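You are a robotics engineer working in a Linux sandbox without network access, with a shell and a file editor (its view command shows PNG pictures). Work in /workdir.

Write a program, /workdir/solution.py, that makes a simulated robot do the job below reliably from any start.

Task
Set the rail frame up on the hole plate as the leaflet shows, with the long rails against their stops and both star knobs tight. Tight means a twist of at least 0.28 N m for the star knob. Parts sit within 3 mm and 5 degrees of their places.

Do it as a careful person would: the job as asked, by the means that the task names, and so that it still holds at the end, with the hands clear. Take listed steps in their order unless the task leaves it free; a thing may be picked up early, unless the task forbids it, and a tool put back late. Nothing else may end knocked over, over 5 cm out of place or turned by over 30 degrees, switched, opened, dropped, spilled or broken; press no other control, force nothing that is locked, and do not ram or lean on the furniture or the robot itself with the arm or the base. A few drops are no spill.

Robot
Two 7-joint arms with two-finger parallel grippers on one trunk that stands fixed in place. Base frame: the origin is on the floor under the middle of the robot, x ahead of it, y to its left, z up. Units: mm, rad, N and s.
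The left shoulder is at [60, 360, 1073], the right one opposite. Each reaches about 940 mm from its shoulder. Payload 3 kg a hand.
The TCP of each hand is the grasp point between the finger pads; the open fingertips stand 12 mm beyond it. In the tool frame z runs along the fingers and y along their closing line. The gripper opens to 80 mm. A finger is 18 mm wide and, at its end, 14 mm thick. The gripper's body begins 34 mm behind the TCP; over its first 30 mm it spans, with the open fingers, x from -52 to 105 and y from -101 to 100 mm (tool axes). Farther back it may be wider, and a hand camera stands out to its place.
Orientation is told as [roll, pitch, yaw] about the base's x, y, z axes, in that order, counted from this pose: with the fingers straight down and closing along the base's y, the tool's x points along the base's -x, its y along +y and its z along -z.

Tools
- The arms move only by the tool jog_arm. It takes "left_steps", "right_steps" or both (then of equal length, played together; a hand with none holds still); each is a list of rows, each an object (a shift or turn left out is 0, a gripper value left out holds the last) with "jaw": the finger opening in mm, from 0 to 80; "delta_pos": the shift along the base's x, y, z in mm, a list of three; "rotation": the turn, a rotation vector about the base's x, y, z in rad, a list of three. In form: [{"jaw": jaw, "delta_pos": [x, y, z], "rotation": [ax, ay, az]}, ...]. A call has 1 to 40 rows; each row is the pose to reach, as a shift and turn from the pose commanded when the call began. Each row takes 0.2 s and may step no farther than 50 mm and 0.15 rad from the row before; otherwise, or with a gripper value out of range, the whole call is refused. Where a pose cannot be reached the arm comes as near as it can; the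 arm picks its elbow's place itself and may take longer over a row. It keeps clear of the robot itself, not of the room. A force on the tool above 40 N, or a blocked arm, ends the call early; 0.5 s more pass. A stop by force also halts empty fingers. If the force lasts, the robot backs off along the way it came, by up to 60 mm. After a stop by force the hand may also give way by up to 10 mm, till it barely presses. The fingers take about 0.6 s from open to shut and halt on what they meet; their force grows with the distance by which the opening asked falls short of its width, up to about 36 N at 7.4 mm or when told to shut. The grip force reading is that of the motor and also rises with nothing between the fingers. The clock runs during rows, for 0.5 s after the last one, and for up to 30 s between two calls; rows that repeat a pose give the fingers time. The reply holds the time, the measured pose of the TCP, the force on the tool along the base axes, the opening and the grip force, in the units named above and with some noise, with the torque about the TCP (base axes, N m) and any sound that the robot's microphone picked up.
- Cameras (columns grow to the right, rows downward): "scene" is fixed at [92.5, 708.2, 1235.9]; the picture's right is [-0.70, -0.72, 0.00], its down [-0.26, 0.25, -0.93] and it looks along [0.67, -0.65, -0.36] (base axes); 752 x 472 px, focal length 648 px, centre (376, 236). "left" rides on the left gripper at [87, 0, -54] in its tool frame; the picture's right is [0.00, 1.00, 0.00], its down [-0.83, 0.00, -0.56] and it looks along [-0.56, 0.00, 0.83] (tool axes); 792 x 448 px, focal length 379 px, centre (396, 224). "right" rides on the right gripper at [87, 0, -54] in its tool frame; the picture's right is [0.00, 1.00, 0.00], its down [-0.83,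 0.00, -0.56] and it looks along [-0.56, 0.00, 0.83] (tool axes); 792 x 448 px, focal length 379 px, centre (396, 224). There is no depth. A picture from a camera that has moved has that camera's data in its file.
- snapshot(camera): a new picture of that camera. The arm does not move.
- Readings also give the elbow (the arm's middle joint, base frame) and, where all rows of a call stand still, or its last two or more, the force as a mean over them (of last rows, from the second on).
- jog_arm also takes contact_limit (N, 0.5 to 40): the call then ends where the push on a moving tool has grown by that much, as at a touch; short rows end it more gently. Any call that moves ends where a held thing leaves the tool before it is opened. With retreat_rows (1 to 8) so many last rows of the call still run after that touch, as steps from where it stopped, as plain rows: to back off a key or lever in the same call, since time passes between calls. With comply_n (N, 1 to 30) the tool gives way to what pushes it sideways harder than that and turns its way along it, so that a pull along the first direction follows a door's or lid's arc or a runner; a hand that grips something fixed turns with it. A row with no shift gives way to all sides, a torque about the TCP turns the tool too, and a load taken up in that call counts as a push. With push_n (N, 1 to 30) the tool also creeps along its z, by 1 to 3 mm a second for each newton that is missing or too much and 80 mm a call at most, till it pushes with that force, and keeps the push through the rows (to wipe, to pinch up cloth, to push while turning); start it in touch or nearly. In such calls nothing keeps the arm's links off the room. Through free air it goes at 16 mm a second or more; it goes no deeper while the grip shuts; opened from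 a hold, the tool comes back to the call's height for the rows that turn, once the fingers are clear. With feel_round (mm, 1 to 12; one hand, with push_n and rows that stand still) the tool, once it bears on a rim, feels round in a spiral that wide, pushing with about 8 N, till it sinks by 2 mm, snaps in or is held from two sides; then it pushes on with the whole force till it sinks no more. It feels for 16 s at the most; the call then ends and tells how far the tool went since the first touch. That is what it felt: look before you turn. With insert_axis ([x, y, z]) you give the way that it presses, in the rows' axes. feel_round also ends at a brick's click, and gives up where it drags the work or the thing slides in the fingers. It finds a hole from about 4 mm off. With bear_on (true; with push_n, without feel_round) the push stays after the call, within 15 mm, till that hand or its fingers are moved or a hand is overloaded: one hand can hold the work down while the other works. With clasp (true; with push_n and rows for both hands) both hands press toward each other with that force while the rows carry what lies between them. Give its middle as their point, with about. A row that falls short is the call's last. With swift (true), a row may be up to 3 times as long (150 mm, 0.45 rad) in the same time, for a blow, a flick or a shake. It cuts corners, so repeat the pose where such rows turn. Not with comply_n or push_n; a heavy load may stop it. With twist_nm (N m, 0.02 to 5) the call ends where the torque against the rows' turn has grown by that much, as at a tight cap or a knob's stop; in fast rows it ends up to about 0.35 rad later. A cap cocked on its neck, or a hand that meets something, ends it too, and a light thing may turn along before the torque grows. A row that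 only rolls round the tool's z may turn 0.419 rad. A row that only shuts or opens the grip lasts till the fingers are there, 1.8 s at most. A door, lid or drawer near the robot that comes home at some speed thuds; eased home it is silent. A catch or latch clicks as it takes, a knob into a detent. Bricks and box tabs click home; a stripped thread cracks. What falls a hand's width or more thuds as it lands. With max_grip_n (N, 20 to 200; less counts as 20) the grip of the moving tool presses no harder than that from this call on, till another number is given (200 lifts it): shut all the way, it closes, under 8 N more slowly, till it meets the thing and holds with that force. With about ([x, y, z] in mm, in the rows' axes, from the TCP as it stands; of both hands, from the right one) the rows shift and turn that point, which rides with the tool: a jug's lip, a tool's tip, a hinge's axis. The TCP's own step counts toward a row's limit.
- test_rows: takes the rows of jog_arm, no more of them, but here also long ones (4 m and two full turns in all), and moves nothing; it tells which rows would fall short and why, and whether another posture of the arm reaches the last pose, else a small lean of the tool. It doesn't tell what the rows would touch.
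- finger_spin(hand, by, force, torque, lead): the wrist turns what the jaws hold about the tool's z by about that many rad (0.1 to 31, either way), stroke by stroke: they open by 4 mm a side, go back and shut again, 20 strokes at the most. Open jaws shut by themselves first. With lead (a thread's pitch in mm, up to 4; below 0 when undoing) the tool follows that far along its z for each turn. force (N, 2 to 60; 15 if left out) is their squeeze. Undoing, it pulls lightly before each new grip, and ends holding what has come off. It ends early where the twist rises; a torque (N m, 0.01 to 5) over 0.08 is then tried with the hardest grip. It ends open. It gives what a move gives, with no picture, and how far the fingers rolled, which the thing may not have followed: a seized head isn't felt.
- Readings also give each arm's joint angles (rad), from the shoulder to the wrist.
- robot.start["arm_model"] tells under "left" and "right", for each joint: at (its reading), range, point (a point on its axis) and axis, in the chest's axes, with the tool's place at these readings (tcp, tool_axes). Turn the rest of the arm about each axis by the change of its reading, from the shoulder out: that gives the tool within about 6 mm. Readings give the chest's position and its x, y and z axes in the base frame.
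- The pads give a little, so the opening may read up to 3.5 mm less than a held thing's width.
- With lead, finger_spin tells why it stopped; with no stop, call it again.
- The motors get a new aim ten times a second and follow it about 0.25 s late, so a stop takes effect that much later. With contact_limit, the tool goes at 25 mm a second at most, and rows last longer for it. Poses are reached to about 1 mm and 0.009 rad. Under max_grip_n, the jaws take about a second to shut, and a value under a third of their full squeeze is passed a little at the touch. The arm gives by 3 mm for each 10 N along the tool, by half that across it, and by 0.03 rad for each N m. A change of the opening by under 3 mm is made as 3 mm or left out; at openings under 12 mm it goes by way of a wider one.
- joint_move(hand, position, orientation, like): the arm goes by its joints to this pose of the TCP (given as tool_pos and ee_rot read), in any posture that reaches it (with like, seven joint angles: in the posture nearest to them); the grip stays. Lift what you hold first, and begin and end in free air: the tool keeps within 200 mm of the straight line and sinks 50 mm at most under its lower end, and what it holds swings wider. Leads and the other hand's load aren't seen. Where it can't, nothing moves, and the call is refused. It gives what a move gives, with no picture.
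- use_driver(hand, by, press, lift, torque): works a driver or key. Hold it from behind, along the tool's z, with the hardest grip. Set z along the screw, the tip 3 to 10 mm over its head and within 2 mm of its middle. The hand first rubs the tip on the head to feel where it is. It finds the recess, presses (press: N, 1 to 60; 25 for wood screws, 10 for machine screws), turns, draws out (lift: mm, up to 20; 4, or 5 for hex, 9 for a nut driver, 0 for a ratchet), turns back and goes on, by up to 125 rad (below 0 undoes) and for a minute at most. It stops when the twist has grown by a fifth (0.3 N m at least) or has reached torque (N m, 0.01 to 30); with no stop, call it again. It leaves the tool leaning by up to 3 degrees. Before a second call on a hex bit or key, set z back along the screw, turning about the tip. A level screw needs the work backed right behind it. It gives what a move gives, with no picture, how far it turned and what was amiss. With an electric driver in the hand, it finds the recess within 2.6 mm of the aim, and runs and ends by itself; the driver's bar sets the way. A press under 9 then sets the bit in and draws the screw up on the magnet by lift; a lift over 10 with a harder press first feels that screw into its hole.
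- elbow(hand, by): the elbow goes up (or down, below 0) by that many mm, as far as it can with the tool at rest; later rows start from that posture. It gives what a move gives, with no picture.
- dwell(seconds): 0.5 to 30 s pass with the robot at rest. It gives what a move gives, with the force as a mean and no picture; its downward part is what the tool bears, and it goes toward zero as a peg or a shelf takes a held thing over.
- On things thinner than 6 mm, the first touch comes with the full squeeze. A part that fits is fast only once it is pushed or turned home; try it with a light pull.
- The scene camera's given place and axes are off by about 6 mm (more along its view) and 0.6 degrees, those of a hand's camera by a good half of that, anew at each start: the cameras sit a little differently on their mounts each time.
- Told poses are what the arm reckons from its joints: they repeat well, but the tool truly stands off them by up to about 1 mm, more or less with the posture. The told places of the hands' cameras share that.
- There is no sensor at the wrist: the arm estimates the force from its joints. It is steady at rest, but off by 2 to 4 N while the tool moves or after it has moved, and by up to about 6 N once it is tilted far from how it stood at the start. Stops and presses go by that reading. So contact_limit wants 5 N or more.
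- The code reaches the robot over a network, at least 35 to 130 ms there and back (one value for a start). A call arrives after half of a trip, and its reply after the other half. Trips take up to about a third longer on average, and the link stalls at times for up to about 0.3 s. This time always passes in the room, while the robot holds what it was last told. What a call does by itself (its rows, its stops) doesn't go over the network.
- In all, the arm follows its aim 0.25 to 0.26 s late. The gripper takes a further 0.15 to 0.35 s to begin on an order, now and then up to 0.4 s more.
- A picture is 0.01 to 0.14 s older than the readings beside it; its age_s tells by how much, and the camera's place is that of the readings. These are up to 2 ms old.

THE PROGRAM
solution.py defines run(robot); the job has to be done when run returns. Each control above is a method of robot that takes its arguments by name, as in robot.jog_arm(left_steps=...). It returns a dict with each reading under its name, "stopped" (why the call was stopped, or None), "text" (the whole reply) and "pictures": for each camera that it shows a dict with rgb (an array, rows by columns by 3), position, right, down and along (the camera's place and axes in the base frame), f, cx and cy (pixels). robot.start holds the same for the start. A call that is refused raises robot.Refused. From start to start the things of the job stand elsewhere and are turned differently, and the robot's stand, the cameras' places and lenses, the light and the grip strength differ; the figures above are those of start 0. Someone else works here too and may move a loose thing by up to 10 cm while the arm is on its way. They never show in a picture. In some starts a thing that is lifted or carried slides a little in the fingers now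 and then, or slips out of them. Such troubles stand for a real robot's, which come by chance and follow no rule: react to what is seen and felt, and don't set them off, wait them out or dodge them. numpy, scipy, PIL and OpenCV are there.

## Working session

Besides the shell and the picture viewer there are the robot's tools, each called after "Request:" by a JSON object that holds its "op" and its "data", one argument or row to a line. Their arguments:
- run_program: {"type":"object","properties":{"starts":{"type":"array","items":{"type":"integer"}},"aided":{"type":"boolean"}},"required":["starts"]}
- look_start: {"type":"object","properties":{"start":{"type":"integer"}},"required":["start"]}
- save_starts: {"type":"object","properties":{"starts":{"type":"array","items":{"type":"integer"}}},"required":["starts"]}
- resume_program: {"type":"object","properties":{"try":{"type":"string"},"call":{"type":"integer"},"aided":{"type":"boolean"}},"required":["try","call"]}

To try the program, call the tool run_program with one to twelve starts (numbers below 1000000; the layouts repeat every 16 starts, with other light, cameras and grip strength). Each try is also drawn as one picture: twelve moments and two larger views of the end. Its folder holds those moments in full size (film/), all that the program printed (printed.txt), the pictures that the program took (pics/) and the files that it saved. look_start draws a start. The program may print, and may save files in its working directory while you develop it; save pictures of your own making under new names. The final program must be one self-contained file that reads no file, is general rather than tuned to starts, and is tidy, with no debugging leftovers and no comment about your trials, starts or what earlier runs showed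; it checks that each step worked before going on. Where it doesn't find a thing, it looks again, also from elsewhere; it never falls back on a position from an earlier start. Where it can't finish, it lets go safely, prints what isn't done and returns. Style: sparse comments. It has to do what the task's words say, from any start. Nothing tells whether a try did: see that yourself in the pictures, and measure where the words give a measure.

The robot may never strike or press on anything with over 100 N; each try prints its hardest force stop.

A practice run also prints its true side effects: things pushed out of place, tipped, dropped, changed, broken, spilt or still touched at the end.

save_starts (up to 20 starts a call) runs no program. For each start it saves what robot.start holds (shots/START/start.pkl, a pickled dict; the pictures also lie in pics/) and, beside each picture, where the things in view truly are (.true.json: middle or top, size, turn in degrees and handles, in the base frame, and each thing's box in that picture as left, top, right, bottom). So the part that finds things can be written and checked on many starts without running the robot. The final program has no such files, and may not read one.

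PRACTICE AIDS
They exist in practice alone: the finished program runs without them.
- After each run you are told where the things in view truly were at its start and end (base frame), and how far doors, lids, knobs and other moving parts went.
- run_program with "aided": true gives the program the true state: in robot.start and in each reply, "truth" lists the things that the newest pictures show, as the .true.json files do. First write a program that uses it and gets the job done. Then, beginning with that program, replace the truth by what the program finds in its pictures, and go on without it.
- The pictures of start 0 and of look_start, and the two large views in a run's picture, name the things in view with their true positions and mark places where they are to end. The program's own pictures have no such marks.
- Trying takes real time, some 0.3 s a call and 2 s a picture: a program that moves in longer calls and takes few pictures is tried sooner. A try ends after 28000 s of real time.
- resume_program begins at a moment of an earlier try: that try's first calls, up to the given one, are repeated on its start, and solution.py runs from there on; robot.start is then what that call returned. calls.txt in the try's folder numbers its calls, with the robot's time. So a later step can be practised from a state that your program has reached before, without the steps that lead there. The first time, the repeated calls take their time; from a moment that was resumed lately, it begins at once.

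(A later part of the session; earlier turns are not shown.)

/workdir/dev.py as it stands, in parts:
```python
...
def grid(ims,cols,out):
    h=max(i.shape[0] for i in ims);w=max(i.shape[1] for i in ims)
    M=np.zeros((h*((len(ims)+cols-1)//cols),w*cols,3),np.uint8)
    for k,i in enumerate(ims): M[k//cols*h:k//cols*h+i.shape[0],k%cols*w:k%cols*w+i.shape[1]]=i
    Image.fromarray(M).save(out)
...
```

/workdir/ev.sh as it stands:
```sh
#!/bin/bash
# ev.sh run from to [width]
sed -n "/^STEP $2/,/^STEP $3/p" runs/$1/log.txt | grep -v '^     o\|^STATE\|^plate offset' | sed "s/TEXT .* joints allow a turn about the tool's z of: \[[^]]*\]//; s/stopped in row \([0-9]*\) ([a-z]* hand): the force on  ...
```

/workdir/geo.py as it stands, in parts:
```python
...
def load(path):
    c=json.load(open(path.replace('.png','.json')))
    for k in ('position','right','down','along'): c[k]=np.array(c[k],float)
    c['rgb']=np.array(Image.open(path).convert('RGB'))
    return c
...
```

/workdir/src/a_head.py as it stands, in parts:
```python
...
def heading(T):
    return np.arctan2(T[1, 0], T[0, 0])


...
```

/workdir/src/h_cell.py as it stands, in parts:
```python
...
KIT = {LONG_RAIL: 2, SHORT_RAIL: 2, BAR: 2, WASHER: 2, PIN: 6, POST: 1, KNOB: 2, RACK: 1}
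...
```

```bash
cd /workdir && ./ev.sh 020_start321 'left short rail' 'far long' 200 | head -80; grep -n spot runs/020_start321/log.txt | head -30; cat dev.py t_case.py
```

```text
STEP left short rail 406
 407.9 r jog 3 [ 0.13 -174.62 134.77] F [1.4, 1.3, 0.2] jaw 33.2 0.1 
 410.4 r jog 10 [-116.51 -277.32 42.77] F [0.1, 0.7, 0.4] jaw 51.2 0.0 
refind short rail [-103.67 -279.07 -27.86] [ 0.51 -0.89 0.2 ] 0.76 True
 411.9 r jog 4 [-115.57 -279.06 19.78] F [-1.1, -0.7, 1.3] jaw 51.2 0.1 
 413.5 r jog 5 c9.0 [-115.47 -278.86 0.28] F [0.7, -0.9, -1.1] jaw 51.2 0.0 
 414.9 r jog 2 [-115.97 -279.36 0.28] F [0.3, 0.2, 0.5] jaw 39.4 44.3 
 416.4 r jog 5 [-115.57 -279.06 27.18] F [-1.1, 1.3, -0.6] jaw 39.4 44.2 
 420.2 r jog 16 [-12.7 75.5 103.18] F [0.7, -0.6, 0.2] jaw 39.4 43.8 
grip short rail [-0.07 0.25 0.32] [ 0.06 -1.3 -0.27] 0.75 0.78
 421.7 r jog 2 [-12.38 75.58 94.56] F [1.0, -1.0, 0.0] jaw 39.4 43.9 
 422.7 r jog 2 [-12.78 74.38 95.46] F [1.2, -0.5, 0.3] jaw 39.4 43.6 
 423.7 r jog 2 [-12.68 74.58 94.66] F [1.2, -0.6, 0.3] jaw 39.4 44.2 
 425.4 r jog 6 c9.0 [-13.28 75.77 84.26] F [0.8, 0.9, -0.2] jaw 39.4 43.9 
 429.6 r jog 18 c9.0 [-12.78 74.88 28.46] F [-0.7, 0.9, -0.4] jaw 39.4 43.8 
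 431.0 r jog 2 [-12.68 74.78 28.56] F [-0.6, 0.7, 0.1] jaw 50.5 0.0 
 432.5 r jog 5 [-12.48 74.48 70.36] F [0.7, 0.1, 3.4] jaw 50.5 0.1 
sits short rail [0.22 0.01 0.12] 5 0.7
STEP right short rail 432
 434.9 r jog 3 [-12.82 74.94 134.52] F [-0.6, -1.4, 0.9] jaw 50.5 0.0 
 436.5 r jog 5 [-30.26 -0.12 190.02] F [1.6, -0.6, 1.2] jaw 80.1 0.1 
 439.3 r jog 9 [ 43.74 -289.84 135.51] F [2.1, -0.5, 1.0] jaw 80.1 0.0 
 441.0 r jog 5 [ 42.94 -169.37 134.71] F [-0.3, 0.3, 1.9] jaw 80.1 0.0 
examine short rail [ 73.05 -229.72 -28.04] -> [ 73.09 -229.67 -28.09] axis [0. 0. 1.] [np.float64(0.86)] [True, True, True] True
 444.8 r jog 5 [ 43.1 -290.31 134.98] F [0.1, -1.5, 1.5] jaw 80.1 0.0 
 446.5 r jog 5 [ 43.24 -169.79 134.89] F [0.4, -2.4, 1.7] jaw 80.1 0.1 
examine short rail [ 73.05 -230.13 -28.36] -> [ 73.06 -229.66 -28.03] axis [0. 0. 1.] [np.float64(0.86)] [True, True, True] True
 455.9 r jog 40 [-253.95 -439.57 239.86] F [0.7, -0.4, 0.8] jaw 80.1 0.1 
 458.2 r jog 9 [-310.18 -489.96 260.56] F [-0.1, -0.1, 1.1] jaw 80.1 0.1 
 466.8 l jog 40 [-172.26 74.22 155.12] F [-0.1, 1.0, -0.5] jaw 80.1 0.1 
 469.2 l jog 9 [-145.96 -4.31 135.02] F [0.5, 0.1, -0.5] jaw 80.1 0.1 
 471.0 l jog 5 [-146.77 116.17 134.95] F [0.0, -1.9, -1.9] jaw 80.1 0.0 
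examine short rail [-116.18 56.47 29.72] -> [-126.19 57.19 17.78] axis [ 0.09 -0.07 0.99] [np.float64(0.2)] [True, True, True] False
 480.4 l jog 40 [-283.94 429.06 239.86] F [1.6, -1.5, -1.5] jaw 80.1 0.0 
 482.8 l jog 9 [-309.7 489.69 259.76] F [0.5, -2.3, -0.3] jaw 80.1 0.1 
 491.4 r jog 40 [-116.91 -77.99 201.46] F [-0.8, -0.1, 2.1] jaw 80.1 0.0 
 493.8 r jog 9 [-79.48 -0.26 189.96] F [-0.6, -1.3, -0.3] jaw 80.1 0.0 
 497.9 r jog 9 [ 33.72 -267.47 135.15] F [0.9, 1.1, 1.6] jaw 80.1 0.0 
 499.6 r jog 5 [ 33.87 -146.16 134.58] F [-0.2, -1.4, -0.6] jaw 80.1 0.1 
examine short rail [ 64.72 -205.3 -1.32] -> [ 68.1 -214.81 -11.62] axis [-0.05 -0.06 1. ] [np.float64(0.22)] [True, False, True] False
 508.9 r jog 40 [-254.77 -435.26 240.14] F [2.0, -1.7, 1.4] jaw 80.1 0.0 
 511.3 r jog 9 [-309.58 -490.15 260.24] F [0.5, -0.5, 0.3] jaw 80.1 0.1 
 519.9 l jog 40 [-180.55 74.22 155.06] F [0.2, 0.3, -0.9] jaw 80.1 0.1 
 522.3 l jog 9 [-156.25 -4.62 135.16] F [-0.5, 1.9, -1.2] jaw 80.1 0.1 
 523.9 l jog 5 [-156.13 115.12 134.86] F [1.3, -1.1, -0.3] jaw 80.1 0.0 
examine short rail [-125.74 56.39 30.29] -> [-128.71 56.77 30.96] axis [ 0.13 -0.09 0.99] [np.float64(0.19)] [False, True, True] False
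 533.2 l jog 40 [-285.47 429.57 240.24] F [1.5, -0.3, -2.3] jaw 80.1 0.0 
 535.5 l jog 9 [-310.22 490.01 259.84] F [0.8, -0.1, -0.5] jaw 80.1 0.1 
 544.1 r jog 40 [-235.92 -188.29 154.24] F [0.4, -1.0, 0.6] jaw 80.1 0.0 
 546.5 r jog 9 [-222.32 -131.85 134.14] F [-0.2, 0.4, 1.6] jaw 80.1 0.1 
 548.4 r jog 5 [-221.73 -11.05 135.37] F [0.5, -0.2, 2.9] jaw 80.1 0.1 
examine short rail [-192.14 -71.67 -30.03] -> [-195.3 -71.59 -29.95] axis [ 0.16 -0. 0.99] [np.float64(0.53)] [True, True, True] True
 551.2 r jog 8 [ 40.17 -0.58 189.6 ] F [0.3, -1.7, 1.0] jaw 80.1 0.1 
 555.0 r jog 7 [ 77.12 -172.83 135.11] F [0.0, -0.3, 1.6] jaw 80.1 0.1 
 556.8 r jog 5 [ 77.3 -52.36 135.18] F [1.2, -1.0, 2.9] jaw 80.1 0.0 
examine short rail [ 92.31 -112.97 19.34] -> [ 95.56 -107.94 29.63] axis [ 1. -0. -0.01] [np.float64(0.57)] [True, False, False] False
 559.2 r jog 6 [ 79.98 -204.35 135.59] F [1.9, -0.2, 2.3] jaw 80.1 0.0 
 561.0 r jog 5 [ 81.06 -82.65 135.2 ] F [0.9, -2.0, 1.1] jaw 80.1 0.1 
examine short rail [ 95.42 -143.37 -6.45] -> [ 94.8 -141.89 -1.09] axis [ 1. -0. -0.03] [np.float64(0.64)] [True, False, True] True
 563.2 r jog 5 [ 76.45 -185.65 134.61] F [0.1, -1.8, 2.4] jaw 80.1 0.0 
 565.0 r jog 5 [ 77.3 -65.19 135.23] F [1.3, -1.2, 1.7] jaw 80.1 0.1 
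examine short rail [ 92.26 -125.36 19.95] -> [ 95.13 -128.87 14.36] axis [ 1. 0. -0.02] [np.float64(0.56)] [False, False, False] False
 567.6 r jog 7 [ -80.04 -150.4 189.57] F [0.5, -0.4, 1.2] jaw 80.1 0.0 
refind washer [-102.15 -414.74 -17.97] [ 0.25 -1.01 0. ] 0.51 True
refind washer [-105.07 -359.73 -17.97] [ 0.2 -1.07 0.01] 0.51 True
 571.5 r jog 7 [ 33.48 -281.15 134.91] F [0.2, -1.3, 1.9] jaw 80.1 0.1 
 573.3 r jog 5 [ 33.39 -160.45 134.75] F [0.5, -1.7, 0.9] jaw 80.1 0.1 
examine short rail [ 64.12 -220.85 -3.03] -> [ 69.46 -224.09 -15.53] axis [-0.36 -0.01 0.93] [np.float64(0.25)] [True, True, True] True
 576.3 r jog 8 [-224.1 -194.23 135.29] F [1.1, -0.5, 1.7] jaw 80.1 0.1 
 578.0 r jog 5 [-225.33 -74.36 135.2 ] F [1.2, -2.1, 3.1] jaw 80.1 0.1 
examine short rail [-194.7 -134.54 -29.91] -> [-197.91 -134.95 -30.28] axis [ 0.16 -0. 0.99] [np.float64(0.42)] [True, True, True] True
 580.2 r jog 5 [-223.17 -181.73 134.58] F [-0.3, 0.9, 1.7] jaw 80.1 0.1 
 581.9 r jog 5 [-223.44 -60.02 135.42] F [0.9, -0.6, 0.5] jaw 80.1 0.0 
examine short rail [-193.9 -120.85 -29.64] -> [-197.45 -118.36 -30.75] axis [0.16 0. 0.99] [np.float64(0.54)] [True, True, True] True
 591.1 r jog 40 [-295.73 -421.51 240.18] F [1.4, 1.0, 0.0] jaw 80.1 0.0 
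 593.5 r jog 9 [-309.99 -490.26 259.88] F [0.3, 0.2, 1.6] jaw 80.1 0.0 
 602.0 l jog 40 [-117. 204.2 201.14] F [-0.4, 1.2, -1.5] jaw 80.1 0.0 
 604.4 l jog 9 [-79.47 149.69 190.74] F [0.3, 1.0, -1.2] jaw 80.1 0.0 
refind star knob [-169.29 391.93 -28.1 ] [ 0.36 0.31 -0.04] 0.77 True
 607.5 l jog 3 [-108.67 173.87 133.99] F [0.5, 0.7, -0.7] jaw 80.1 0.0 
15:spot long rail [ 185.81 -255.03  -28.04] 0.59
16:spot short rail [-104.17 -278.18  -28.06] 0.87
17:spot clamp bar [  29.9  -351.24  -18.06] 0.92
18:spot clamp bar [  32.9  -406.22  -18.02] 0.83
19:spot washer [-105.27 -358.66  -17.97] 0.66
20:spot washer [-102.4  -413.73  -17.97] 0.48
22:spot long rail [-195.21 -186.92  -27.96] 0.88
35:spot stop pin [-54.39 302.98 -22.07] 0.91
36:spot stop pin [ 50.44 264.05 -22.09] 0.89
37:spot stop pin [  0.71 258.63 -22.05] 0.87
38:spot stop pin [ -4.81 308.27 -21.99] 0.85
39:spot stop pin [ 44.99 313.68 -22.02] 0.79
40:spot earth post [100.16 269.4  -22.03] 0.73
41:spot star knob [ 65.34 441.49 -28.05] 0.6
42:spot pin rack [ 22.87 286.36 -28.01] 0.65
44:spot stop pin [-49.09 252.82 -22.09] 0.89
45:spot star knob [-169.65  391.63  -28.06] 0.61
import glob,json,sys,time,re
import numpy as np, cv2
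from PIL import Image
import geo
for _f in sorted(glob.glob('/workdir/src/[a-w]_*.py')): exec(compile(open(_f).read(),_f,'exec'))
np.set_printoptions(precision=2,suppress=True,linewidth=160)
def cals(run):
    out={}
    for l in open(run+'/printed.txt'):
        m=re.match(r'CAL (\w+) (\[.*?\]) (\[.*?\]) (\S+) (\S+)',l)
        if m: out[m[1]]=(np.array(eval(m[2])),pose(eval(m[3]),turn(z=float(m[4]))))
    return out
def draw(pic,items,scale=2,gam=0.7):
    im=(255*(pic.raw['rgb']/255)**gam).astype(np.uint8)
    im=cv2.resize(im,None,fx=scale,fy=scale,interpolation=cv2.INTER_CUBIC)
    for shape,T,*rest in items:
        p,n,s,_=seen_edges(pic,shape,T)
        for u in (pic.project(p)+0.5)*scale-0.5:
            cv2.circle(im,(int(round(u[0]*16)),int(round(u[1]*16))),12,(255,0,255),-1,cv2.LINE_AA,4)
        if rest:
            u=pic.project(apply(T,[0,0,shape.height]))*scale
            cv2.putText(im,rest[0],(int(u[0])-20,int(u[1])),0,0.5,(255,255,0),1,cv2.LINE_AA)
    return im
def grid(ims,cols,out):
    h=max(i.shape[0] for i in ims);w=max(i.shape[1] for i in ims)
    M=np.zeros((h*((len(ims)+cols-1)//cols),w*cols,3),np.uint8)
    for k,i in enumerate(ims): M[k//cols*h:k//cols*h+i.shape[0],k%cols*w:k%cols*w+i.shape[1]]=i
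    Image.fromarray(M).save(out)
import pickle
SHAPES={s.name:s for s in (PIN,POST,WASHER,KNOB,SHORT_RAIL,LONG_RAIL,BAR)}
def note(*a): pass
def overlay(*a): pass
def loadpic(f):
    d=pickle.load(open(f,'rb'));p=Picture(d['raw'],d['jaw']);p.camera=d['camera'];p.eye=p.camera[:3,3];p.tool=d['tool']
    return p,SHAPES[d['shape']],d['T']
from dev import *
def block(run,step):
    L=open('runs/'+run+'/log.txt').read().split('\n')
    a=[i for i,l in enumerate(L) if l.startswith('STEP '+step)][0]
    b=([i for i,l in enumerate(L) if l.startswith('STEP') and i>a]+[len(L)])[0]
    return L[a:b]
def crop(f,at=None,w=330,h=240,show=True):
    p,shape,T=loadpic(f)
    im=draw(p,[(shape,T)] if show else [],1.5)
    u=(p.project(apply(T,shape.height/2*UP) if at is None else np.array(at,float))*1.5).astype(int)
    x=int(np.clip(u[0]-w//2,0,im.shape[1]-w));y=int(np.clip(u[1]-h//2,0,im.shape[0]-h))
    return im[y:y+h,x:x+w].copy()
if __name__=='__main__':
  ims=[]
  for run,step,at in [('208','earth',(86,218,-4)),('210','earth',None),('212','earth',None),('214','earth',None),('215','earth',None),('218','earth',None),('223','earth',(73,222,-5)),('221','earth',None),('214','left short',(-60,-351,0)),('219','left short',None),('208','left star',None),('209','left star',(48,135,17)),('210','left star',(-26,372,0)),('219','right star',(-109,232,-11)),('221','right star',(154,247,-11)),('214','left washer',None),('208','right washer',None),('214','right washer',None),('217','far long',None),('219','near long',None)]:
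    run='019_start'+run;B=block(run,step)
    fs=[l.strip() for l in B if l.strip().endswith(('examine_earth','examine_short','examine_star','examine_washer','examine_long'))]
    fs=['runs/%s/%s.pkl'%(run,f) for f in fs]
    if at is None: f=fs[1]
    else:
        def d(f):
            p,s,T=loadpic(f);return np.linalg.norm(p.project(np.array(at,float))-p.centre)
        f=min(fs[:24],key=d)
    im=crop(f,at);cv2.putText(im,run[-3:]+' '+step,(3,14),0,0.5,(255,255,0),1);ims.append(im)
  grid(ims,5,'tmp/s.png')
```

```bash
cd /workdir && python -c "
from dev import *
s=pickle.load(open('runs/020_start321/state_00.pkl','rb'))
sh=[x for x,c in KIT.items() for _ in range(c)]
for x,(T,p) in zip(sh,s['parts']):
    print(x.name, None if T is None else (T[:3,3], round(heading(T),2)))
print(s['leaflet'][[0,-28]])
"; ls runs/020_start321 | head -20; ls runs/020_start321/pics | head -40; cat runs/020_start321/printed.txt; grep -h "spot long" runs/020_*/log.txt | awk '{print $NF}' | sort | tr '\n' ' '
```

```text
long rail (array([-195.21, -186.92,  -27.96]), np.float64(1.53))
long rail (array([ 185.81, -255.03,  -28.04]), np.float64(2.92))
short rail None
short rail (array([-104.17, -278.18,  -28.06]), np.float64(-0.03))
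clamp bar (array([  32.9 , -406.22,  -18.02]), np.float64(0.06))
clamp bar (array([  29.9 , -351.24,  -18.06]), np.float64(0.05))
washer (array([-102.4 , -413.73,  -17.97]), np.float64(0.0))
washer (array([-105.27, -358.66,  -17.97]), np.float64(-0.0))
stop pin (array([-49.09, 252.82, -22.09]), np.float64(0.0))
stop pin (array([ 44.99, 313.68, -22.02]), np.float64(-0.0))
stop pin (array([ -4.81, 308.27, -21.99]), np.float64(-0.0))
stop pin (array([  0.71, 258.63, -22.05]), np.float64(-0.0))
stop pin (array([ 50.44, 264.05, -22.09]), np.float64(-0.0))
stop pin (array([-54.39, 302.98, -22.07]), np.float64(-0.0))
earth post (array([100.16, 269.4 , -22.03]), np.float64(-0.0))
star knob (array([-169.65,  391.63,  -28.06]), np.float64(0.18))
star knob (array([ 65.34, 441.49, -28.05]), np.float64(0.64))
pin rack (array([ 22.87, 286.36, -28.01]), np.float64(0.11))
[[ 151.13 -261.11  -28.  ]
 [ 190.66  181.13  -28.  ]]
calls.txt
film
film.png
log.txt
o001_grip_stop.jpg
o001_grip_stop.pkl
o002_sits_stop.jpg
o002_sits_stop.pkl
o003_grip_stop.jpg
o003_grip_stop.pkl
o004_sits_stop.jpg
o004_sits_stop.pkl
o005_grip_stop.jpg
o005_grip_stop.pkl
o006_sits_stop.jpg
o006_sits_stop.pkl
o007_grip_stop.jpg
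o007_grip_stop.pkl
o008_grip_stop.jpg
o008_grip_stop.pkl
000_left.json
000_left.png
000_right.json
000_right.png
000_scene.json
000_scene.png
003_right.json
003_right.png
006_right.json
006_right.png
008_right.json
008_right.png
011_right.json
011_right.png
013_right.json
013_right.png
016_right.json
016_right.png
018_right.json
018_right.png
022_right.json
022_right.png
024_right.json
024_right.png
027_right.json
027_right.png
030_right.json
030_right.png
036_left.json
036_left.png
038_left.json
038_left.png
041_left.json
041_left.png
043_left.json
043_left.png
046_left.json
046_left.png
048_left.json
048_left.png
Setback: there is no way to grip the short rail.
Setback: there is no way to grip the short rail.
Setback: there is no way to grip the short rail.
Setback: there is no way to grip the short rail.
Setback: there is no way to grip the short rail.
Setback: the short rail could not be taken.
Stopped: it failed six times. Not done: right short rail, far long rail, near long rail, long rails against their stops, left clamp bar, right clamp bar, left washer, right washer, long rails still against their stops, left star knob, right star knob, the last check.
0.59 0.64 0.78 0.79 0.79 0.81 0.82 0.83 0.84 0.84 0.84 0.84 0.85 0.86 0.87 0.87 0.87 0.88 0.89 0.9 0.9 0.91 0.91 0.92 
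```

```bash
cd /workdir && python -c "
from dev import *
ims=[np.array(Image.open('runs/020_start321/pics/%s_right.png'%n).convert('RGB')) for n in ('022','024','027','030')]
ims=[(255*(i/255)**0.7).astype(np.uint8) for i in ims]
grid(ims,2,'tmp/s.png')
"; grep -h "spot long" runs/020_*/log.txt | sort -k7 | head -30; grep -c . runs/020_start321/log.txt; grep "spot " runs/020_*/log.txt | awk '{print $2,$3,$NF}' | sort -k1,2 -k3n | awk '{k=$1" "$2; if(!(k in n)){printf "\n%s: ",k}; n[k]++; if(n[k]<=8) printf "%s ",$3}'
```

```text
spot long rail [ 185.81 -255.03  -28.04] 0.59
spot long rail [-187.95 -199.47  -28.  ] 0.89
spot long rail [-204.45  183.27  -28.  ] 0.92
spot long rail [-169.66 -164.2   -27.85] 0.64
spot long rail [-196.02 -180.48  -27.88] 0.78
spot long rail [-184.97 -166.59  -27.88] 0.79
spot long rail [-200.37 -154.82  -27.87] 0.79
spot long rail [-195.75 -119.22  -28.01] 0.81
spot long rail [-176.26  175.29  -28.12] 0.83
spot long rail [-184.83 -189.68  -27.92] 0.84
spot long rail [-194.7   216.12  -27.68] 0.84
spot long rail [-195.82  235.85  -28.46] 0.84
spot long rail [-200.08  187.8   -28.08] 0.84
spot long rail [-203.26  223.04  -27.52] 0.85
spot long rail [-170.47 -176.99  -27.86] 0.86
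spot long rail [-188.24  199.6   -28.11] 0.87
spot long rail [-188.57 -171.85  -27.87] 0.87
spot long rail [-196.36  219.03  -27.93] 0.87
spot long rail [-195.21 -186.92  -27.96] 0.88
spot long rail [-176.    249.71  -27.76] 0.9
spot long rail [-188.53  216.88  -27.93] 0.9
spot long rail [-185.38 -224.66  -27.78] 0.91
spot long rail [-202.52 -195.45  -27.9 ] 0.82
spot long rail [-146.42  223.08  -27.6 ] 0.91
2130

clamp bar: 0.62 0.66 0.67 0.69 0.72 0.74 0.78 0.79 
earth post: 0.62 0.64 0.65 0.67 0.68 0.69 0.7 0.71 
long rail: 0.59 0.64 0.78 0.79 0.79 0.81 0.82 0.83 
pin rack: 0.53 0.55 0.55 0.58 0.64 0.64 0.65 0.65 
short rail: 0.78 0.8 0.81 0.82 0.82 0.82 0.83 0.84 
star knob: 0.52 0.54 0.55 0.55 0.56 0.56 0.56 0.58 
stop pin: 0.6 0.61 0.63 0.66 0.66 0.67 0.68 0.69 
washer [: 0.49 0.49 0.49 0.49 0.52 0.52 0.54 0.55 
washer [-100.33: 0.65 
washer [-102.4: 0.48 
washer [-105.27: 0.66 
washer [-107.53: 0.57 
washer [-111.98: 0.66 
washer [-113.9: 0.6 
washer [-124.42: 0.62 
```

View /workdir/tmp/s.png

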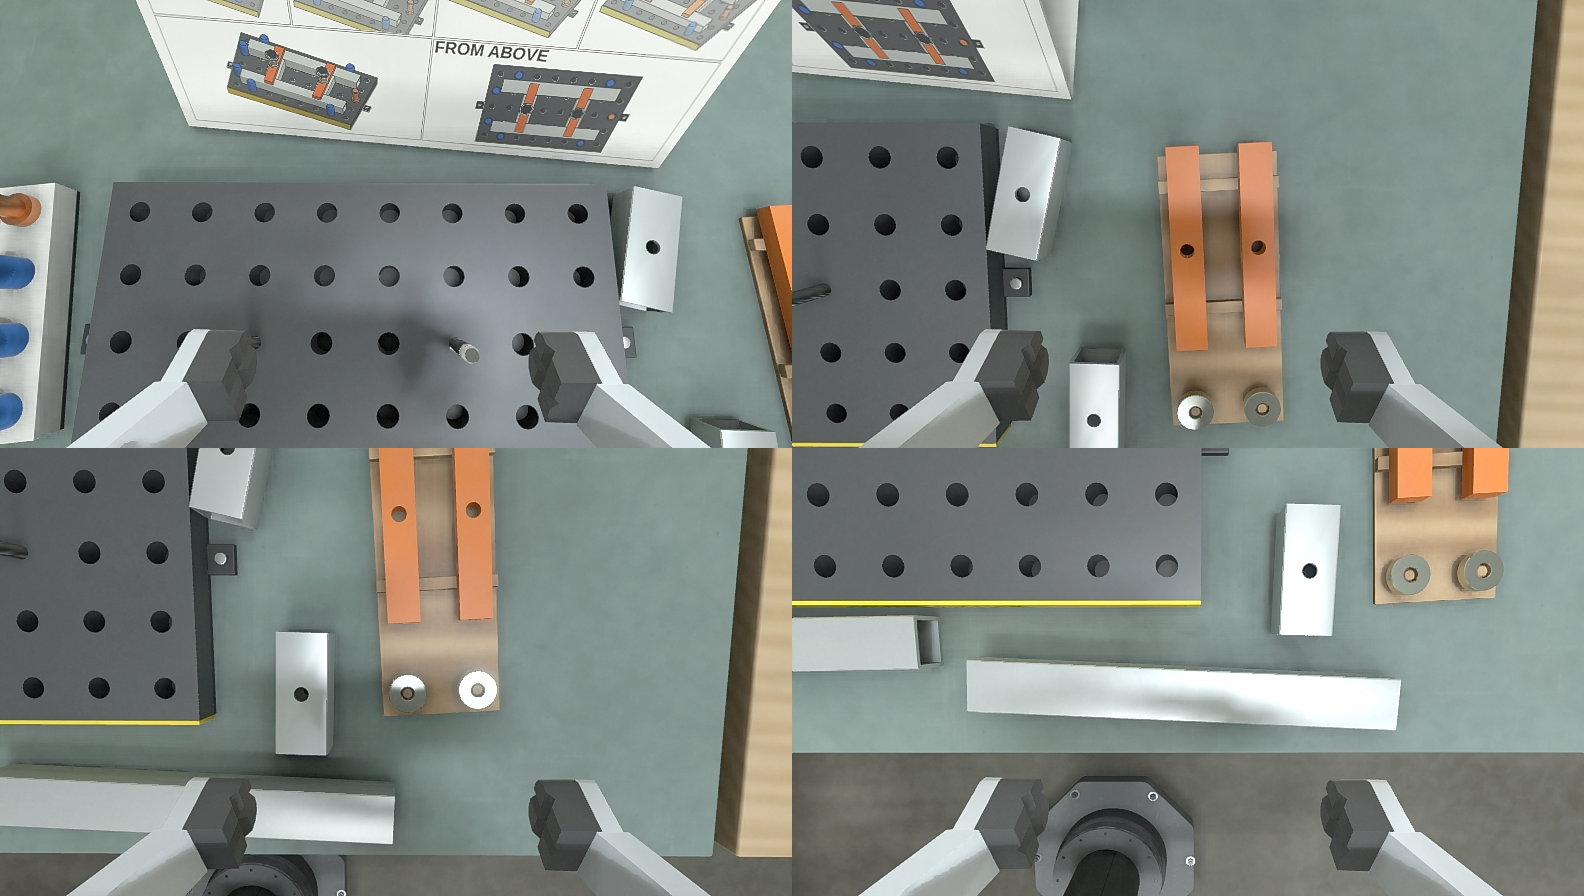

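```bash
cd /workdir && cat runs/020_start325/printed.txt; grep -n "^STEP\|SETBACK" runs/020_start325/log.txt | tail -14; ./ev.sh 020_start325 'left washer' 'long rails still' 190 | grep -v " jog " | head -90
```

```text
Setback: the washer slipped out of the fingers.
Setback: there is no way to grip the washer.
Setback: there is no way to grip the washer.
The rail frame is set up, and both star knobs are tight.
285:STEP far long rail 414
320:STEP near long rail 468
343:STEP long rails against their stops 506
376:STEP left clamp bar 576
395:STEP right clamp bar 603
417:STEP left washer 631
451:STEP right washer 669
461:SETBACK the washer slipped out of the fingers
685:SETBACK there is no way to grip the washer
857:SETBACK there is no way to grip the washer
1152:STEP long rails still against their stops 1693
1160:STEP left star knob 1697
1214:STEP right star knob 1942
1290:STEP the last check 2231
STEP left washer 631
refind washer [-124.63 -406.13 -17.99] [-0.2 -0.31 -0.01] 0.74 True
grip washer [-0.21 -0.01 -0.23] [-0.19 1.53 -0. ] 0.93 0.96
grip washer [-0.02 0.01 0.02] [-0.13 0.62 -0. ] 0.92 0.95
sits washer [ 0.22 0.08 -0.21] 0 0.47
STEP right washer 669
refind washer [-112.19 -352.5 -17.97] [-0.21 -0.1 -0.01] 0.75 True
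 | stopped in row 10 (right hand): the held thing left the tool; the commanded pose is now the measured one
SETBACK the washer slipped out of the fingers
examine washer [ 1.24 -211.81 -26.16] -> [ 3.14 -211.88 -32.17] axis [-0.48 0.07 0.88] [np.float64(0.37)] [True, True, True] True
examine washer [ -72.67 -255.49 -27.54] -> [ -71.82 -255.01 -28.59] axis [-0.08 -0.67 0.74] [np.float64(0.32)] [True, True, True] True
examine washer [ 0.78 -210.87 -26.75] -> [ -0.03 -210.05 -40.05] axis [-0. 0.26 0.96] [np.float64(0.35)] [True, True, True] True
examine washer [ -67.72 -252.52 -26.34] -> [ -67.68 -247.61 -21.37] axis [ 0.06 -0.85 0.52] [np.float64(0.25)] [True, True, True] True
examine washer [ 201.64 -101.5 -0.35] -> [ 202.2 -101.29 2.66] axis [-0.08 -0.12 0.99] [np.float64(0.31)] [True, True, True] False
examine washer [ 200.35 -163.33 -25.7 ] -> [ 195.74 -164.08 -14.85] axis [0.03 0.14 0.99] [np.float64(0.27)] [True, True, True] False
examine washer [ 197.86 -163.18 -19.37] -> [ 194.8 -164.34 -11.79] axis [0.06 0.22 0.97] [np.float64(0.31)] [True, True, True] False
examine washer [ 6.86 -222.5 -0.03] -> [ 5.27 -220.47 -3.95] axis [0.06 0.15 0.99] [np.float64(0.23)] [True, True, True] False
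examine washer [ -73.89 -263.29 -23.78] -> [ -73.07 -257.86 -17.12] axis [ 0.02 -0.19 0.98] [np.float64(0.38)] [True, True, True] False
examine washer [ -69.23 -233.62 -0.68] -> [ -70.24 -245.79 -14.53] axis [ 0.12 -0.04 0.99] [np.float64(0.29)] [True, True, True] False
examine washer [ -78.65 -236.63 -0.1 ] -> [ -75.39 -249.09 -11.74] axis [-0.04 0.21 0.98] [np.float64(0.25)] [True, True, True] False
examine washer [ 196.33 -176.33 -16.56] -> [ 195.66 -171.1 -5.65] axis [-0.27 -0.03 0.96] [np.float64(0.26)] [True, True, True] False
examine washer [ -70.35 -272.48 -0.52] -> [ -73.39 -266.68 -7.13] axis [ 0.29 -0.03 0.96] [np.float64(0.3)] [True, True, True] False
examine washer [ -84.38 -295.68 28.94] -> [ -85.02 -297.55 31.26] axis [-0.01 0.14 0.99] [np.float64(0.16)] [True, True, True] False
refind washer [ -73.23 -257.4 -17.12] [-0.16 0.46 0. ] 0.31 False
examine washer [ 0.09 -210.49 -25.48] -> [ -2.1 -211.35 -33.25] axis [0.32 0.22 0.92] [np.float64(0.33)] [True, True, True] True
examine washer [ -0.99 -211.75 -18.51] -> [ 1.16 -209.95 -34.74] axis [-0.02 0.13 0.99] [np.float64(0.33)] [True, True, True] True
examine washer [ -72.38 -255.02 -26.76] -> [ -71.04 -257.9 -20.61] axis [-0.06 0.66 0.75] [np.float64(0.32)] [True, True, True] False
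examine washer [ -71.39 -252.29 -19.6 ] -> [ -71.09 -252.11 -21.68] axis [-0.14 -0.44 0.89] [np.float64(0.3)] [True, True, True] False
examine washer [ 201.97 -101.69 -0.29] -> [ 201.82 -102.4 1.92] axis [-0. -0. 1.] [np.float64(0.33)] [True, True, True] False
examine washer [ 199.46 -100.23 -18.67] -> [ 199.17 -101.77 -11.79] axis [-0.13 -0.01 0.99] [np.float64(0.31)] [True, True, True] False
examine washer [ 190.84 -107.65 29.34] -> [ 196.05 -105.89 17.99] axis [-0. 0. 1.] [np.float64(0.26)] [True, True, True] False
examine washer [ -70.34 -272.6 -0.62] -> [ -72.07 -260.98 -15.35] axis [0. 0. 1.] [np.float64(0.27)] [True, True, True] False
examine washer [ -1.64 -237.32 -0.46] -> [ -1.62 -233.62 -6.26] axis [0.12 0.28 0.95] [np.float64(0.2)] [True, True, True] False
examine washer [ -78.63 -272.75 -0.58] -> [ -73.27 -260.77 -15.25] axis [-0. 0. 1.] [np.float64(0.24)] [True, True, True] False
examine washer [ -69.14 -233.13 -0.16] -> [ -70.26 -246.17 -15.04] axis [ 0. -0. 1.] [np.float64(0.26)] [True, True, True] False
examine washer [ -79.14 -236.24 0.52] -> [ -76.62 -247.83 -11.15] axis [0.05 0.21 0.98] [np.float64(0.24)] [True, True, True] False
examine washer [ 190.39 -166.17 -0.94] -> [ 188.15 -162.29 3.96] axis [-0.08 -0.2 0.98] [np.float64(0.3)] [True, True, True] False
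examine washer [ 196.26 -175.99 -16.4 ] -> [ 199.32 -178.23 -20.82] axis [-0.26 0.15 0.95] [np.float64(0.28)] [True, True, True] False
examine washer [ 48.36 412.49 0.26] -> [ 53.34 427.7 -14.24] axis [-0. 0. 1.] [np.float64(0.22)] [True, True, True] True
examine washer [-112.56 379.42 30.45] -> [-111.06 385.32 25.13] axis [-0.07 -0.12 0.99] [np.float64(0.18)] [True, True, True] False
examine washer [210.09 30.61 -17.46] -> [210.46 30.58 -16.16] axis [-0.11 0.16 0.98] [np.float64(0.35)] [True, True, True] False
SETBACK there is no way to grip the washer
examine washer [219.43 106.27 0.14] -> [221.41 106.7 -1.36] axis [-0.25 0.03 0.97] [np.float64(0.33)] [True, True, True] False
examine washer [219.01 95.59 30.31] -> [225.96 98.6 13.28] axis [-0.23 0.11 0.97] [np.float64(0.37)] [True, True, True] False
examine washer [198.19 36.12 30.09] -> [201.57 35.97 23.41] axis [-0.28 0.01 0.96] [np.float64(0.33)] [True, True, True] False
examine washer [ 190.29 -166.43 -0.73] -> [ 194.72 -171.14 -5.61] axis [-0.18 0.01 0.98] [np.float64(0.27)] [True, True, True] False
examine washer [ -62.25 -240.67 -0.07] -> [ -68.72 -248.31 -8.33] axis [0.2 0.03 0.98] [np.float64(0.25)] [True, True, True] False
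examine washer [193.35 -92.96 0.08] -> [190.07 -91.26 8.72] axis [0.04 0.13 0.99] [np.float64(0.28)] [True, True, True] False
examine washer [212.52 28.38 -26.12] -> [210.14 30.66 -16.07] axis [-0.1 0.2 0.98] [np.float64(0.33)] [True, True, True] False
examine washer [ 190.32 -171.77 -0.27] -> [ 191.07 -171.55 -1.25] axis [ 0.14 -0.08 0.99] [np.float64(0.26)] [True, True, True] False
examine washer [ 199.5 -100.59 -18.54] -> [200.42 -99.36 -14.6 ] axis [-0.18 -0.24 0.95] [np.float64(0.28)] [True, True, True] False
examine washer [ 199.92 -163.52 -25.4 ] -> [ 197.2 -163.26 -16.94] axis [-0.04 -0.2 0.98] [np.float64(0.27)] [True, True, True] False
examine washer [ -71.58 -249.54 -18.11] -> [ -71.36 -251.83 -22.48] axis [-0.08 -0.31 0.95] [np.float64(0.3)] [True, True, True] False
examine washer [ -73.34 -256.65 -26.21] -> [ -72.35 -259.94 -28.12] axis [0.1 0.67 0.73] [np.float64(0.34)] [True, True, True] True
examine washer [ -69.86 -233.76 -0.63] -> [ -71.1 -245.28 -13.28] axis [ 0.13 -0.11 0.99] [np.float64(0.27)] [True, True, True] False
examine washer [ 46.95 411.49 1.12] -> [ 49.67 423.25 -10.39] axis [ 0.11 -0.08 0.99] [np.float64(0.22)] [True, True, True] True
examine washer [ 39.89 384.99 28.67] -> [ 43.29 397.37 16.55] axis [0. 0. 1.] [np.float64(0.18)] [True, True, True] False
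refind star knob [ 58. 440.32 -28.14] [-0.13 0.16 -0.06] 0.58 True
refind pin rack [ 21.51 303.73 -27.74] [-0.01 0.09 -0.05] 0.99 True
examine washer [198.92 46.96 -0.08] -> [201.41 42.22 -2.86] axis [-0.26 0.35 0.9 ] [np.float64(0.28)] [True, True, True] False
examine washer [ 1.17 -212.16 -26.77] -> [ -2.8 -209.19 -35.46] axis [0.08 0.1 0.99] [np.float64(0.39)] [True, True, True] True
examine washer [ 2.78 -214.66 -17.58] -> [ -3.18 -209.14 -34.95] axis [0.13 0.11 0.99] [np.float64(0.36)] [True, True, True] True
examine washer [ 205.75 -161.27 -17.55] -> [ 198.27 -171.99 4.01] axis [-0. 0. 1.] [np.float64(0.29)] [True, True, True] False
examine washer [ -70.84 -263.01 -25.76] -> [ -72.97 -257.46 -20.72] axis [ 0.03 -0.18 0.98] [np.float64(0.3)] [True, True, True] False
examine washer [ -79.26 -235.85 0.39] -> [ -76.05 -248.66 -12.54] axis [0.01 0.15 0.99] [np.float64(0.23)] [True, True, True] False
refind star knob [ 58.04 440.58 -28.19] [ 0.04 0.26 -0.05] 0.63 True
refind star knob [-101.57 432.37 -28.13] [ 0.24 0.02 -0.05] 0.63 True
examine washer [ 1.44 218.31 0.26] -> [ 1.96 215.58 -3.1 ] axis [-0.06 0.13 0.99] [np.float64(0.29)] [True, True, True] False
SETBACK there is no way to grip the washer
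examine washer [209.26 31.53 -27.04] -> [209.12 32.62 -20.8 ] axis [0. 0. 1.] [np.float64(0.34)] [True, True, True] False
examine washer [222.63 17.45 -25.98] -> [215.87 22.85 -3.62] axis [-0.08 0.07 0.99] [np.float64(0.33)] [True, True, True] False
examine washer [221.97 98.76 31.39] -> [219.41 100.99 37.57] axis [ 0.02 -0.25 0.97] [np.float64(0.3)] [True, True, False] False
examine washer [-64.04 378.61 29.81] -> [-60.49 373.98 35.07] axis [-0. 0. 1.] [np.float64(0.15)] [True, True, True] False
examine washer [212.53 28.2 -26.35] -> [208.99 30.6 -16.27] axis [0.03 0.19 0.98] [np.float64(0.34)] [True, True, True] False
examine washer [ 190.66 -166.26 -1.13] -> [ 192.94 -169.6 -6.55] axis [ 0.08 -0.23 0.97] [np.float64(0.29)] [True, True, True] False
examine washer [ 196.47 -176.08 -16.74] -> [ 194.87 -173.89 -12.58] axis [-0. 0. 1.] [np.float64(0.3)] [True, True, True] False
examine washer [190.73 32.65 31.44] -> [197.49 33.66 18.48] axis [-0.21 -0.03 0.98] [np.float64(0.25)] [True, True, True] False
refind star knob [ 58. 440.26 -28.23] [-0.04 -0.32 -0.05] 0.55 True
refind pin rack [ 21.43 303.57 -27.65] [-0.08 -0.16 0.09] 0.99 True
examine washer [ 47.15 412.44 0.28] -> [ 50.84 427.06 -13.64] axis [ 0.03 -0.13 0.99] [np.float64(0.26)] [True, True, True] True
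examine washer [-86.85 379.32 30.46] -> [-88.74 379.11 27.68] axis [0.24 0.52 0.82] [np.float64(0.18)] [True, True, True] False
examine washer [ -73.21 -256.88 -26.83] -> [ -72.84 -254.11 -22.13] axis [-0.04 -0.78 0.62] [np.float64(0.36)] [True, True, True] True
examine washer [ -74.17 -263. -24.02] -> [ -72.94 -256.68 -15.67] axis [ 0. -0. 1.] [np.float64(0.38)] [True, True, True] False
examine washer [ -71.55 -249.39 -18.64] -> [ -71.85 -250.8 -19.91] axis [ 0.01 -0.13 0.99] [np.float64(0.32)] [True, True, True] False
examine washer [ 201.57 -101.35 -0.29] -> [ 201.57 -102.33 1.72] axis [ 0. -0. 1.] [np.float64(0.32)] [True, True, True] False
examine washer [203.7 -90.24 -26.52] -> [199.05 -88.98 -15.01] axis [ 0.02 -0.32 0.95] [np.float64(0.31)] [True, True, True] False
examine washer [ 197.81 -163.25 -19.36] -> [ 194.33 -163.24 -4.93] axis [-0.03 0.1 0.99] [np.float64(0.26)] [True, True, True] False
refind star knob [ 57.91 440.55 -28.3 ] [-0.09 0.29 -0.07] 0.63 True
refind star knob [-101.77 432.31 -28.17] [-0.2 -0.06 -0.05] 0.62 True
examine washer [ 2.39 213.56 -17.98] -> [ 5. 209.2 -20.12] axis [-0.53 0.24 0.82] [np.float64(0.36)] [True, True, True] False
```

```bash
cd /workdir && cat runs/020_start320/printed.txt; ./ev.sh 020_start320 'left star' 'the last' 170 | grep -B22 -A22 SETBACK
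```

```text
Setback: the star knob is not on its stud.
The rail frame is set up, and both star knobs are tight.
STEP left star knob 709
 719.1 r jog 40 [-264.64 -414.42 241.93] F [1.0, 1.7, -0.7] jaw 80.0 0.0 
 721.5 r jog 9 [-310.07 -490.32 259.43] F [-0.5, 2.4, -0.1] jaw 80.0 0.1 
 730.1 l jog 40 [-39.14 407.19 136.49] F [-0.7, 0.8, 1.6] jaw 50.8 0.1 
 731.9 l jog 6 [-36.44 405.88 42.99] F [0.5, -1.8, -0.8] jaw 50.8 0.1 
refind star knob [-37.05 406.12 -28.28] [-0.74 0.06 -0.22] 0.73 True
 733.4 l jog 4 [-37.43 405.94 21.21] F [-0.5, -1.9, 0.8] jaw 50.8 0.0 
 735.2 l jog 6 c9.0 [-35.93 406.44 0.51] F [0.6, -3.0, -0.7] jaw 50.8 0.1 
 737.5 l jog 2 [-36.43 406.14 0.91] F [0.8, -2.7, 1.2] jaw 40.0 43.6 
 739.8 l jog 5 [-35.93 406.14 27.01] F [0.9, -0.4, -0.4] jaw 39.8 43.9 
 744.8 l jog 22 [ 0.13 75.19 104.31] F [1.1, -0.2, -2.5] jaw 39.8 44.1 
grip star knob [ 0.56 0.45 -14.22] [10.75 -9.49 0.72] 0.17 0.6
 746.5 l jog 2 [ 0.11 75.76 109.65] F [-1.1, -2.0, -0.8] jaw 39.8 44.0 
 747.5 l jog 2 [ 0.71 74.56 109.35] F [-0.7, -0.9, -0.9] jaw 39.8 44.0 
 749.8 l jog 11 c6 [ 0.91 74.26 106.15] F [-1.2, -0.2, -0.6] jaw 39.8 44.0 TOUCH9
knob base [-0.08 74.31 62.74]
 772.9 l fin 0 {'by': 14, 'force': 20, 'torque': 0.5, 'lead': 1.5} [ 0.71 74.36 103.55] F [0.3, 1.0, 0.3] jaw 0.0 26.8 the grip shut on nothing 
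 TEXT fingers rolled: 0.524 | strokes: 1 | stopped: the grip shut on nothing
knob [-0.11 74.56 60.8 ] -0.684 0.21 [-0.4 -0.15 0. ]
 775.0 l jog 6 [ 0.1 74.41 118.71] F [0.1, -0.8, -1.6] jaw 61.8 0.0 
knob [-0.43 74.84 58.54] -0.257 0.15 [0. 0. 0.]
 777.1 l jog 6 [ 0.31 74.18 133.35] F [0.6, -0.6, -1.0] jaw 61.8 0.1 
SETBACK the star knob is not on its stud
 781.5 l jog 19 [-30.39 75.32 190.35] F [0.2, -0.3, -2.5] jaw 79.8 0.0 
refind pin rack [ 3.57 306.63 -28.39] [-0.13 -0.16 -0.4 ] 0.88 True
 790.8 l jog 40 [-264.86 423.66 248.16] F [1.7, 0.2, 1.2] jaw 79.8 0.0 
 793.2 l jog 9 [-309.57 490.02 259.86] F [1.4, 1.0, 1.0] jaw 79.8 0.0 
 801.8 r jog 40 [ -94.21 -144.76 154.43] F [-1.7, 2.4, -0.3] jaw 80.0 0.0 
 804.1 r jog 9 [-52.85 -79.87 134.93] F [-1.9, 3.2, 0.2] jaw 80.0 0.0 
 805.9 r jog 5 [-53.95 42.15 135.26] F [-0.8, 2.6, -1.2] jaw 80.0 0.1 
examine star knob [-23.3 -19.19 -5. ] -> [-20.52 -14.2 9.6 ] axis [0.55 0.73 0.41] [np.float64(0.24), np.float64(0.65)] [True, True, True] False
 819.9 r jog 15 [-4.89 4.99 65.67] F [-1.6, 0.8, -0.5] jaw 52.0 0.1 
refind star knob [-20.76 -14.18 9.81] [-0.24 0.02 0.21] 0.65 True
 821.5 r jog 4 [-5.71 5.8 44.03] F [-1.8, 1.2, -0.4] jaw 52.0 0.0 
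 823.1 r jog 5 c9.0 [-5.41 5.9 24.03] F [-0.3, 0.5, 1.0] jaw 52.0 0.0 
 825.0 r jog 2 [-5.41 5.9 24.23] F [-0.2, 0.5, 0.9] jaw 40.5 43.2 
 826.5 r jog 5 [-5.92 6.1 51.13] F [-1.2, 0.6, -0.4] jaw 40.5 43.6 
 830.2 r jog 15 [-171.78 -9.56 21.53] F [-1.8, 1.5, -1.3] jaw 40.5 43.3 
grip star knob [-0. 0.33 0.09] [ 0.43 -1.37 0.11] 0.61 0.64
 833.1 r jog 9 c7 [-172.63 -10.25 -3.75] F [-1.8, 1.7, -1.0] jaw 40.5 43.3 
 834.3 r jog 2 [-172.63 -10.25 -3.65] F [-1.5, 2.5, -0.6] jaw 52.5 0.0 
 835.9 r jog 5 [-173.33 -10.26 37.95] F [-1.2, 1.4, -0.6] jaw 52.5 0.0 
refind star knob [-199.84 -10.88 -16.98] [-1.53 -0.88 -0.22] 0.58 True
 837.9 r jog 5 [-172.92 -10.61 135.16] F [-0.7, 0.3, -1.4] jaw 52.5 0.2 
 840.7 r jog 11 [-198.71 -11.16 32.66] F [-1.8, 3.6, -0.3] jaw 32.5 0.0 
```

```bash
cd /workdir && ./ev.sh 020_start325 'right washer' 'long rails still' 190 | head -12;  ./ev.sh 020_start325 'right washer' 'long rails still' 190 | tail -50; grep -n "examine_washer" runs/020_start325/log.txt | sed -n '1,3p;$p'
```

```text
STEP right washer 669
 671.6 r jog 2 [ -0.38 75.08 136.02] F [-2.6, 1.5, 0.0] jaw 40.6 0.1 
 675.8 r jog 18 [-112.32 -352.37 32.92] F [-3.2, 0.6, -0.5] jaw 40.6 0.1 
refind washer [-112.19 -352.5 -17.97] [-0.21 -0.1 -0.01] 0.75 True
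 677.3 r jog 4 [-111.79 -352.92 10.56] F [-2.2, 0.9, -0.5] jaw 40.6 0.0 
 678.8 r jog 5 c9.0 [-112.49 -352.72 -8.54] F [-0.6, -0.2, 2.1] jaw 40.6 0.1 
 680.2 r jog 2 [-112.49 -352.72 -8.64] F [-0.7, -0.6, 2.4] jaw 28.8 44.3 
 681.8 r jog 5 [-112.29 -352.32 18.36] F [-0.8, 1.4, -1.5] jaw 28.8 43.6 
 684.1 r jog 20 [ -57.37 -217.14 63.96] F [-2.0, 0.9, 1.0] jaw 0.0 29.9 stopped in row 10 (right hand): the held thing left the tool; the commanded pose is now the measured one 
 | stopped in row 10 (right hand): the held thing left the tool; the commanded pose is now the measured one
SETBACK the washer slipped out of the fingers
 685.3 r jog 3 [ -57.57 -217.14 135.06] F [-2.4, 0.9, 0.3] jaw 0.0 29.9 
 1564.4 r jog 9 [ 39.87 -470.65 190.07] F [-1.4, -1.4, 0.8] jaw 79.9 0.0 
 1568.4 r jog 13 [-79.8 0.37 190.39] F [-0.4, -1.7, 0.6] jaw 79.9 0.1 
 1571.9 r jog 9 [ -99.63 -294.44 134.57] F [-2.9, -0.8, 2.8] jaw 79.9 0.1 
 1573.7 r jog 5 [ -99.53 -174.57 134.98] F [-0.9, -1.6, 1.1] jaw 79.9 0.0 
examine washer [ -69.84 -234.14 -1.1 ] -> [ -68.87 -229.35 5.17] axis [ 0.11 -0.2 0.97] [np.float64(0.24)] [True, True, True] False
 1576.2 r jog 7 [-200.75 0.41 189.93] F [-1.1, -2.0, 1.2] jaw 79.9 0.0 
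 1579.9 r jog 10 [-108.4 -296.83 135.1 ] F [-1.6, -0.6, 0.2] jaw 79.9 0.1 
 1581.7 r jog 5 [-108.68 -175.78 135.42] F [-1.6, -0.2, 1.3] jaw 79.9 0.2 
examine washer [ -78.61 -236.29 0.21] -> [ -74.4 -248.34 -9.1 ] axis [-0.16 0.22 0.96] [np.float64(0.23)] [True, True, True] False
 1584.4 r jog 8 [ 39.94 -0.21 189.53] F [-2.1, -0.3, 1.7] jaw 79.9 0.0 
 1587.8 r jog 8 [ 90.39 -236.75 135.25] F [0.0, 0.0, 1.4] jaw 79.9 0.2 
 1589.5 r jog 5 [ 89.81 -115.66 134.77] F [-0.7, -2.5, 0.1] jaw 79.9 0.0 
examine washer [ 196.42 -176.22 -16.59] -> [ 193.9 -169.95 -6.86] axis [-0.09 -0.11 0.99] [np.float64(0.3)] [True, True, True] False
 1598.6 r jog 40 [-245.8 -430.68 240.16] F [0.9, -0.1, 0.3] jaw 79.9 0.0 
 1601.0 r jog 9 [-309.72 -489.67 260.46] F [-0.1, -1.1, 0.0] jaw 79.9 0.0 
 1609.5 l jog 40 [-116.49 204.27 201.73] F [1.3, 1.2, 1.6] jaw 79.7 0.1 
 1611.9 l jog 9 [-79.66 150.42 190.43] F [-0.2, 2.0, -0.6] jaw 79.7 0.0 
 1615.0 l jog 8 [ 16.68 351.48 134.47] F [-1.6, 0.3, -1.0] jaw 79.7 0.1 
 1616.7 l jog 5 [ 16.34 472.08 134.84] F [0.9, 0.0, -0.7] jaw 79.7 0.1 
examine washer [ 46.66 412.05 0.41] -> [ 50.06 426.61 -13.97] axis [ 0.11 -0.1 0.99] [np.float64(0.23)] [True, True, True] True
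nudge washer [ 2.31 -44.94 -0. ] [-0.02 0.34 -0.94]
 1639.7 l jog 40 [-257.84 487.25 240.63] F [1.1, 0.9, -1.9] jaw 79.7 0.0 
 1642.1 l jog 9 [-310.13 490.32 260.83] F [0.0, 1.7, -1.3] jaw 79.7 0.1 
 1645.8 r jog 16 [ -72.05 -242.75 48.56] F [-0.7, 0.6, 1.7] jaw 0.0 32.3 
refind washer [ -72.51 -257.37 -19.74] [-1.19 0.63 -0. ] 0.23 False
 1647.3 r jog 4 [ -72.34 -241.96 26.51] F [-1.0, 0.5, 2.6] jaw 0.0 32.1 
 1650.1 r jog 11 c6 [ -71.94 -242.36 7.11] F [-1.2, 1.4, 2.1] jaw 0.0 32.2 
 1653.3 r jog 13 c12 [ -69.38 -287.36 7.21] F [1.0, -0.1, 1.9] jaw 0.0 32.0 
 1654.8 r jog 5 [ -70.28 -287.36 37.21] F [0.3, 0.6, 1.3] jaw 0.0 32.3 
 1656.4 r jog 5 [ -69.78 -287.56 135.31] F [-1.3, -0.4, 1.1] jaw 0.0 32.0 
 1665.0 r jog 40 [ -98.86 -302.3 189.61] F [-0.5, -0.1, -0.3] jaw 79.9 0.2 
 1665.7 r jog 1 [ -98.86 -302.5 189.61] F [-0.3, -1.2, 0.5] jaw 79.9 0.1 
 1667.9 r jog 3 [-105.76 -337.2 134.46] F [-0.7, -0.2, 0.4] jaw 79.9 0.1 
 1669.6 r jog 5 [-105.42 -216.13 135.52] F [0.7, -1.3, 1.2] jaw 79.9 0.1 
examine washer [ -75.59 -276.62 -27.89] -> [ -75.43 -277.12 -28.41] axis [ 0. -0. 1.] [np.float64(0.73)] [True, True, True] False
 1674.1 r jog 13 [ -75.21 -277.56 28.25] F [-2.1, -0.3, 0.9] jaw 41.0 0.0 
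refind washer [ -75.61 -277.39 -28.18] [-0.18 -0.27 0.22] 0.55 True
 1675.6 r jog 4 [ -76.06 -277.61 6.92] F [-1.4, 0.8, 0.4] jaw 41.0 0.1 
 1677.4 r jog 6 c9.0 [ -75.26 -276.81 -12.88] F [0.5, 0.6, 0.4] jaw 41.0 0.0 
 1679.1 r jog 2 [ -75.26 -276.81 -12.78] F [0.2, 0.6, 0.5] jaw 28.6 44.0 
 1680.9 r jog 5 [ -75.16 -277.61 14.22] F [0.1, -0.6, 0.2] jaw 28.6 43.7 
 1684.9 r jog 17 [ -1.03 -74.81 89.82] F [0.8, -0.1, -0.4] jaw 28.6 43.5 
grip washer [0.08 0.08 0.07] [ 0.83 -1.04 -0. ] 0.83 0.86
 1686.3 r jog 2 [ 0.83 -74.97 82.56] F [-1.9, 0.5, 1.4] jaw 28.6 43.8 
 1688.2 r jog 7 c9.0 [ 0.33 -75.07 72.26] F [-0.1, 0.4, -0.8] jaw 28.3 44.3 
 1690.0 r jog 6 c9.0 [ 0.23 -74.87 58.06] F [-0.8, -0.6, -0.4] jaw 28.3 44.0 
 1691.4 r jog 2 [ 0.23 -74.87 58.16] F [-0.5, -0.4, -0.1] jaw 41.3 0.0 
 1693.0 r jog 5 [ 0.43 -74.37 99.56] F [-1.1, -0.1, -0.1] jaw 41.3 0.0 
sits washer [0.52 0.17 0.05] 0 0.73
STEP long rails still against their stops 1693
467:     o036_examine_washer
468:     o037_examine_washer
469:     o038_examine_washer
1132:     o297_examine_washer
```

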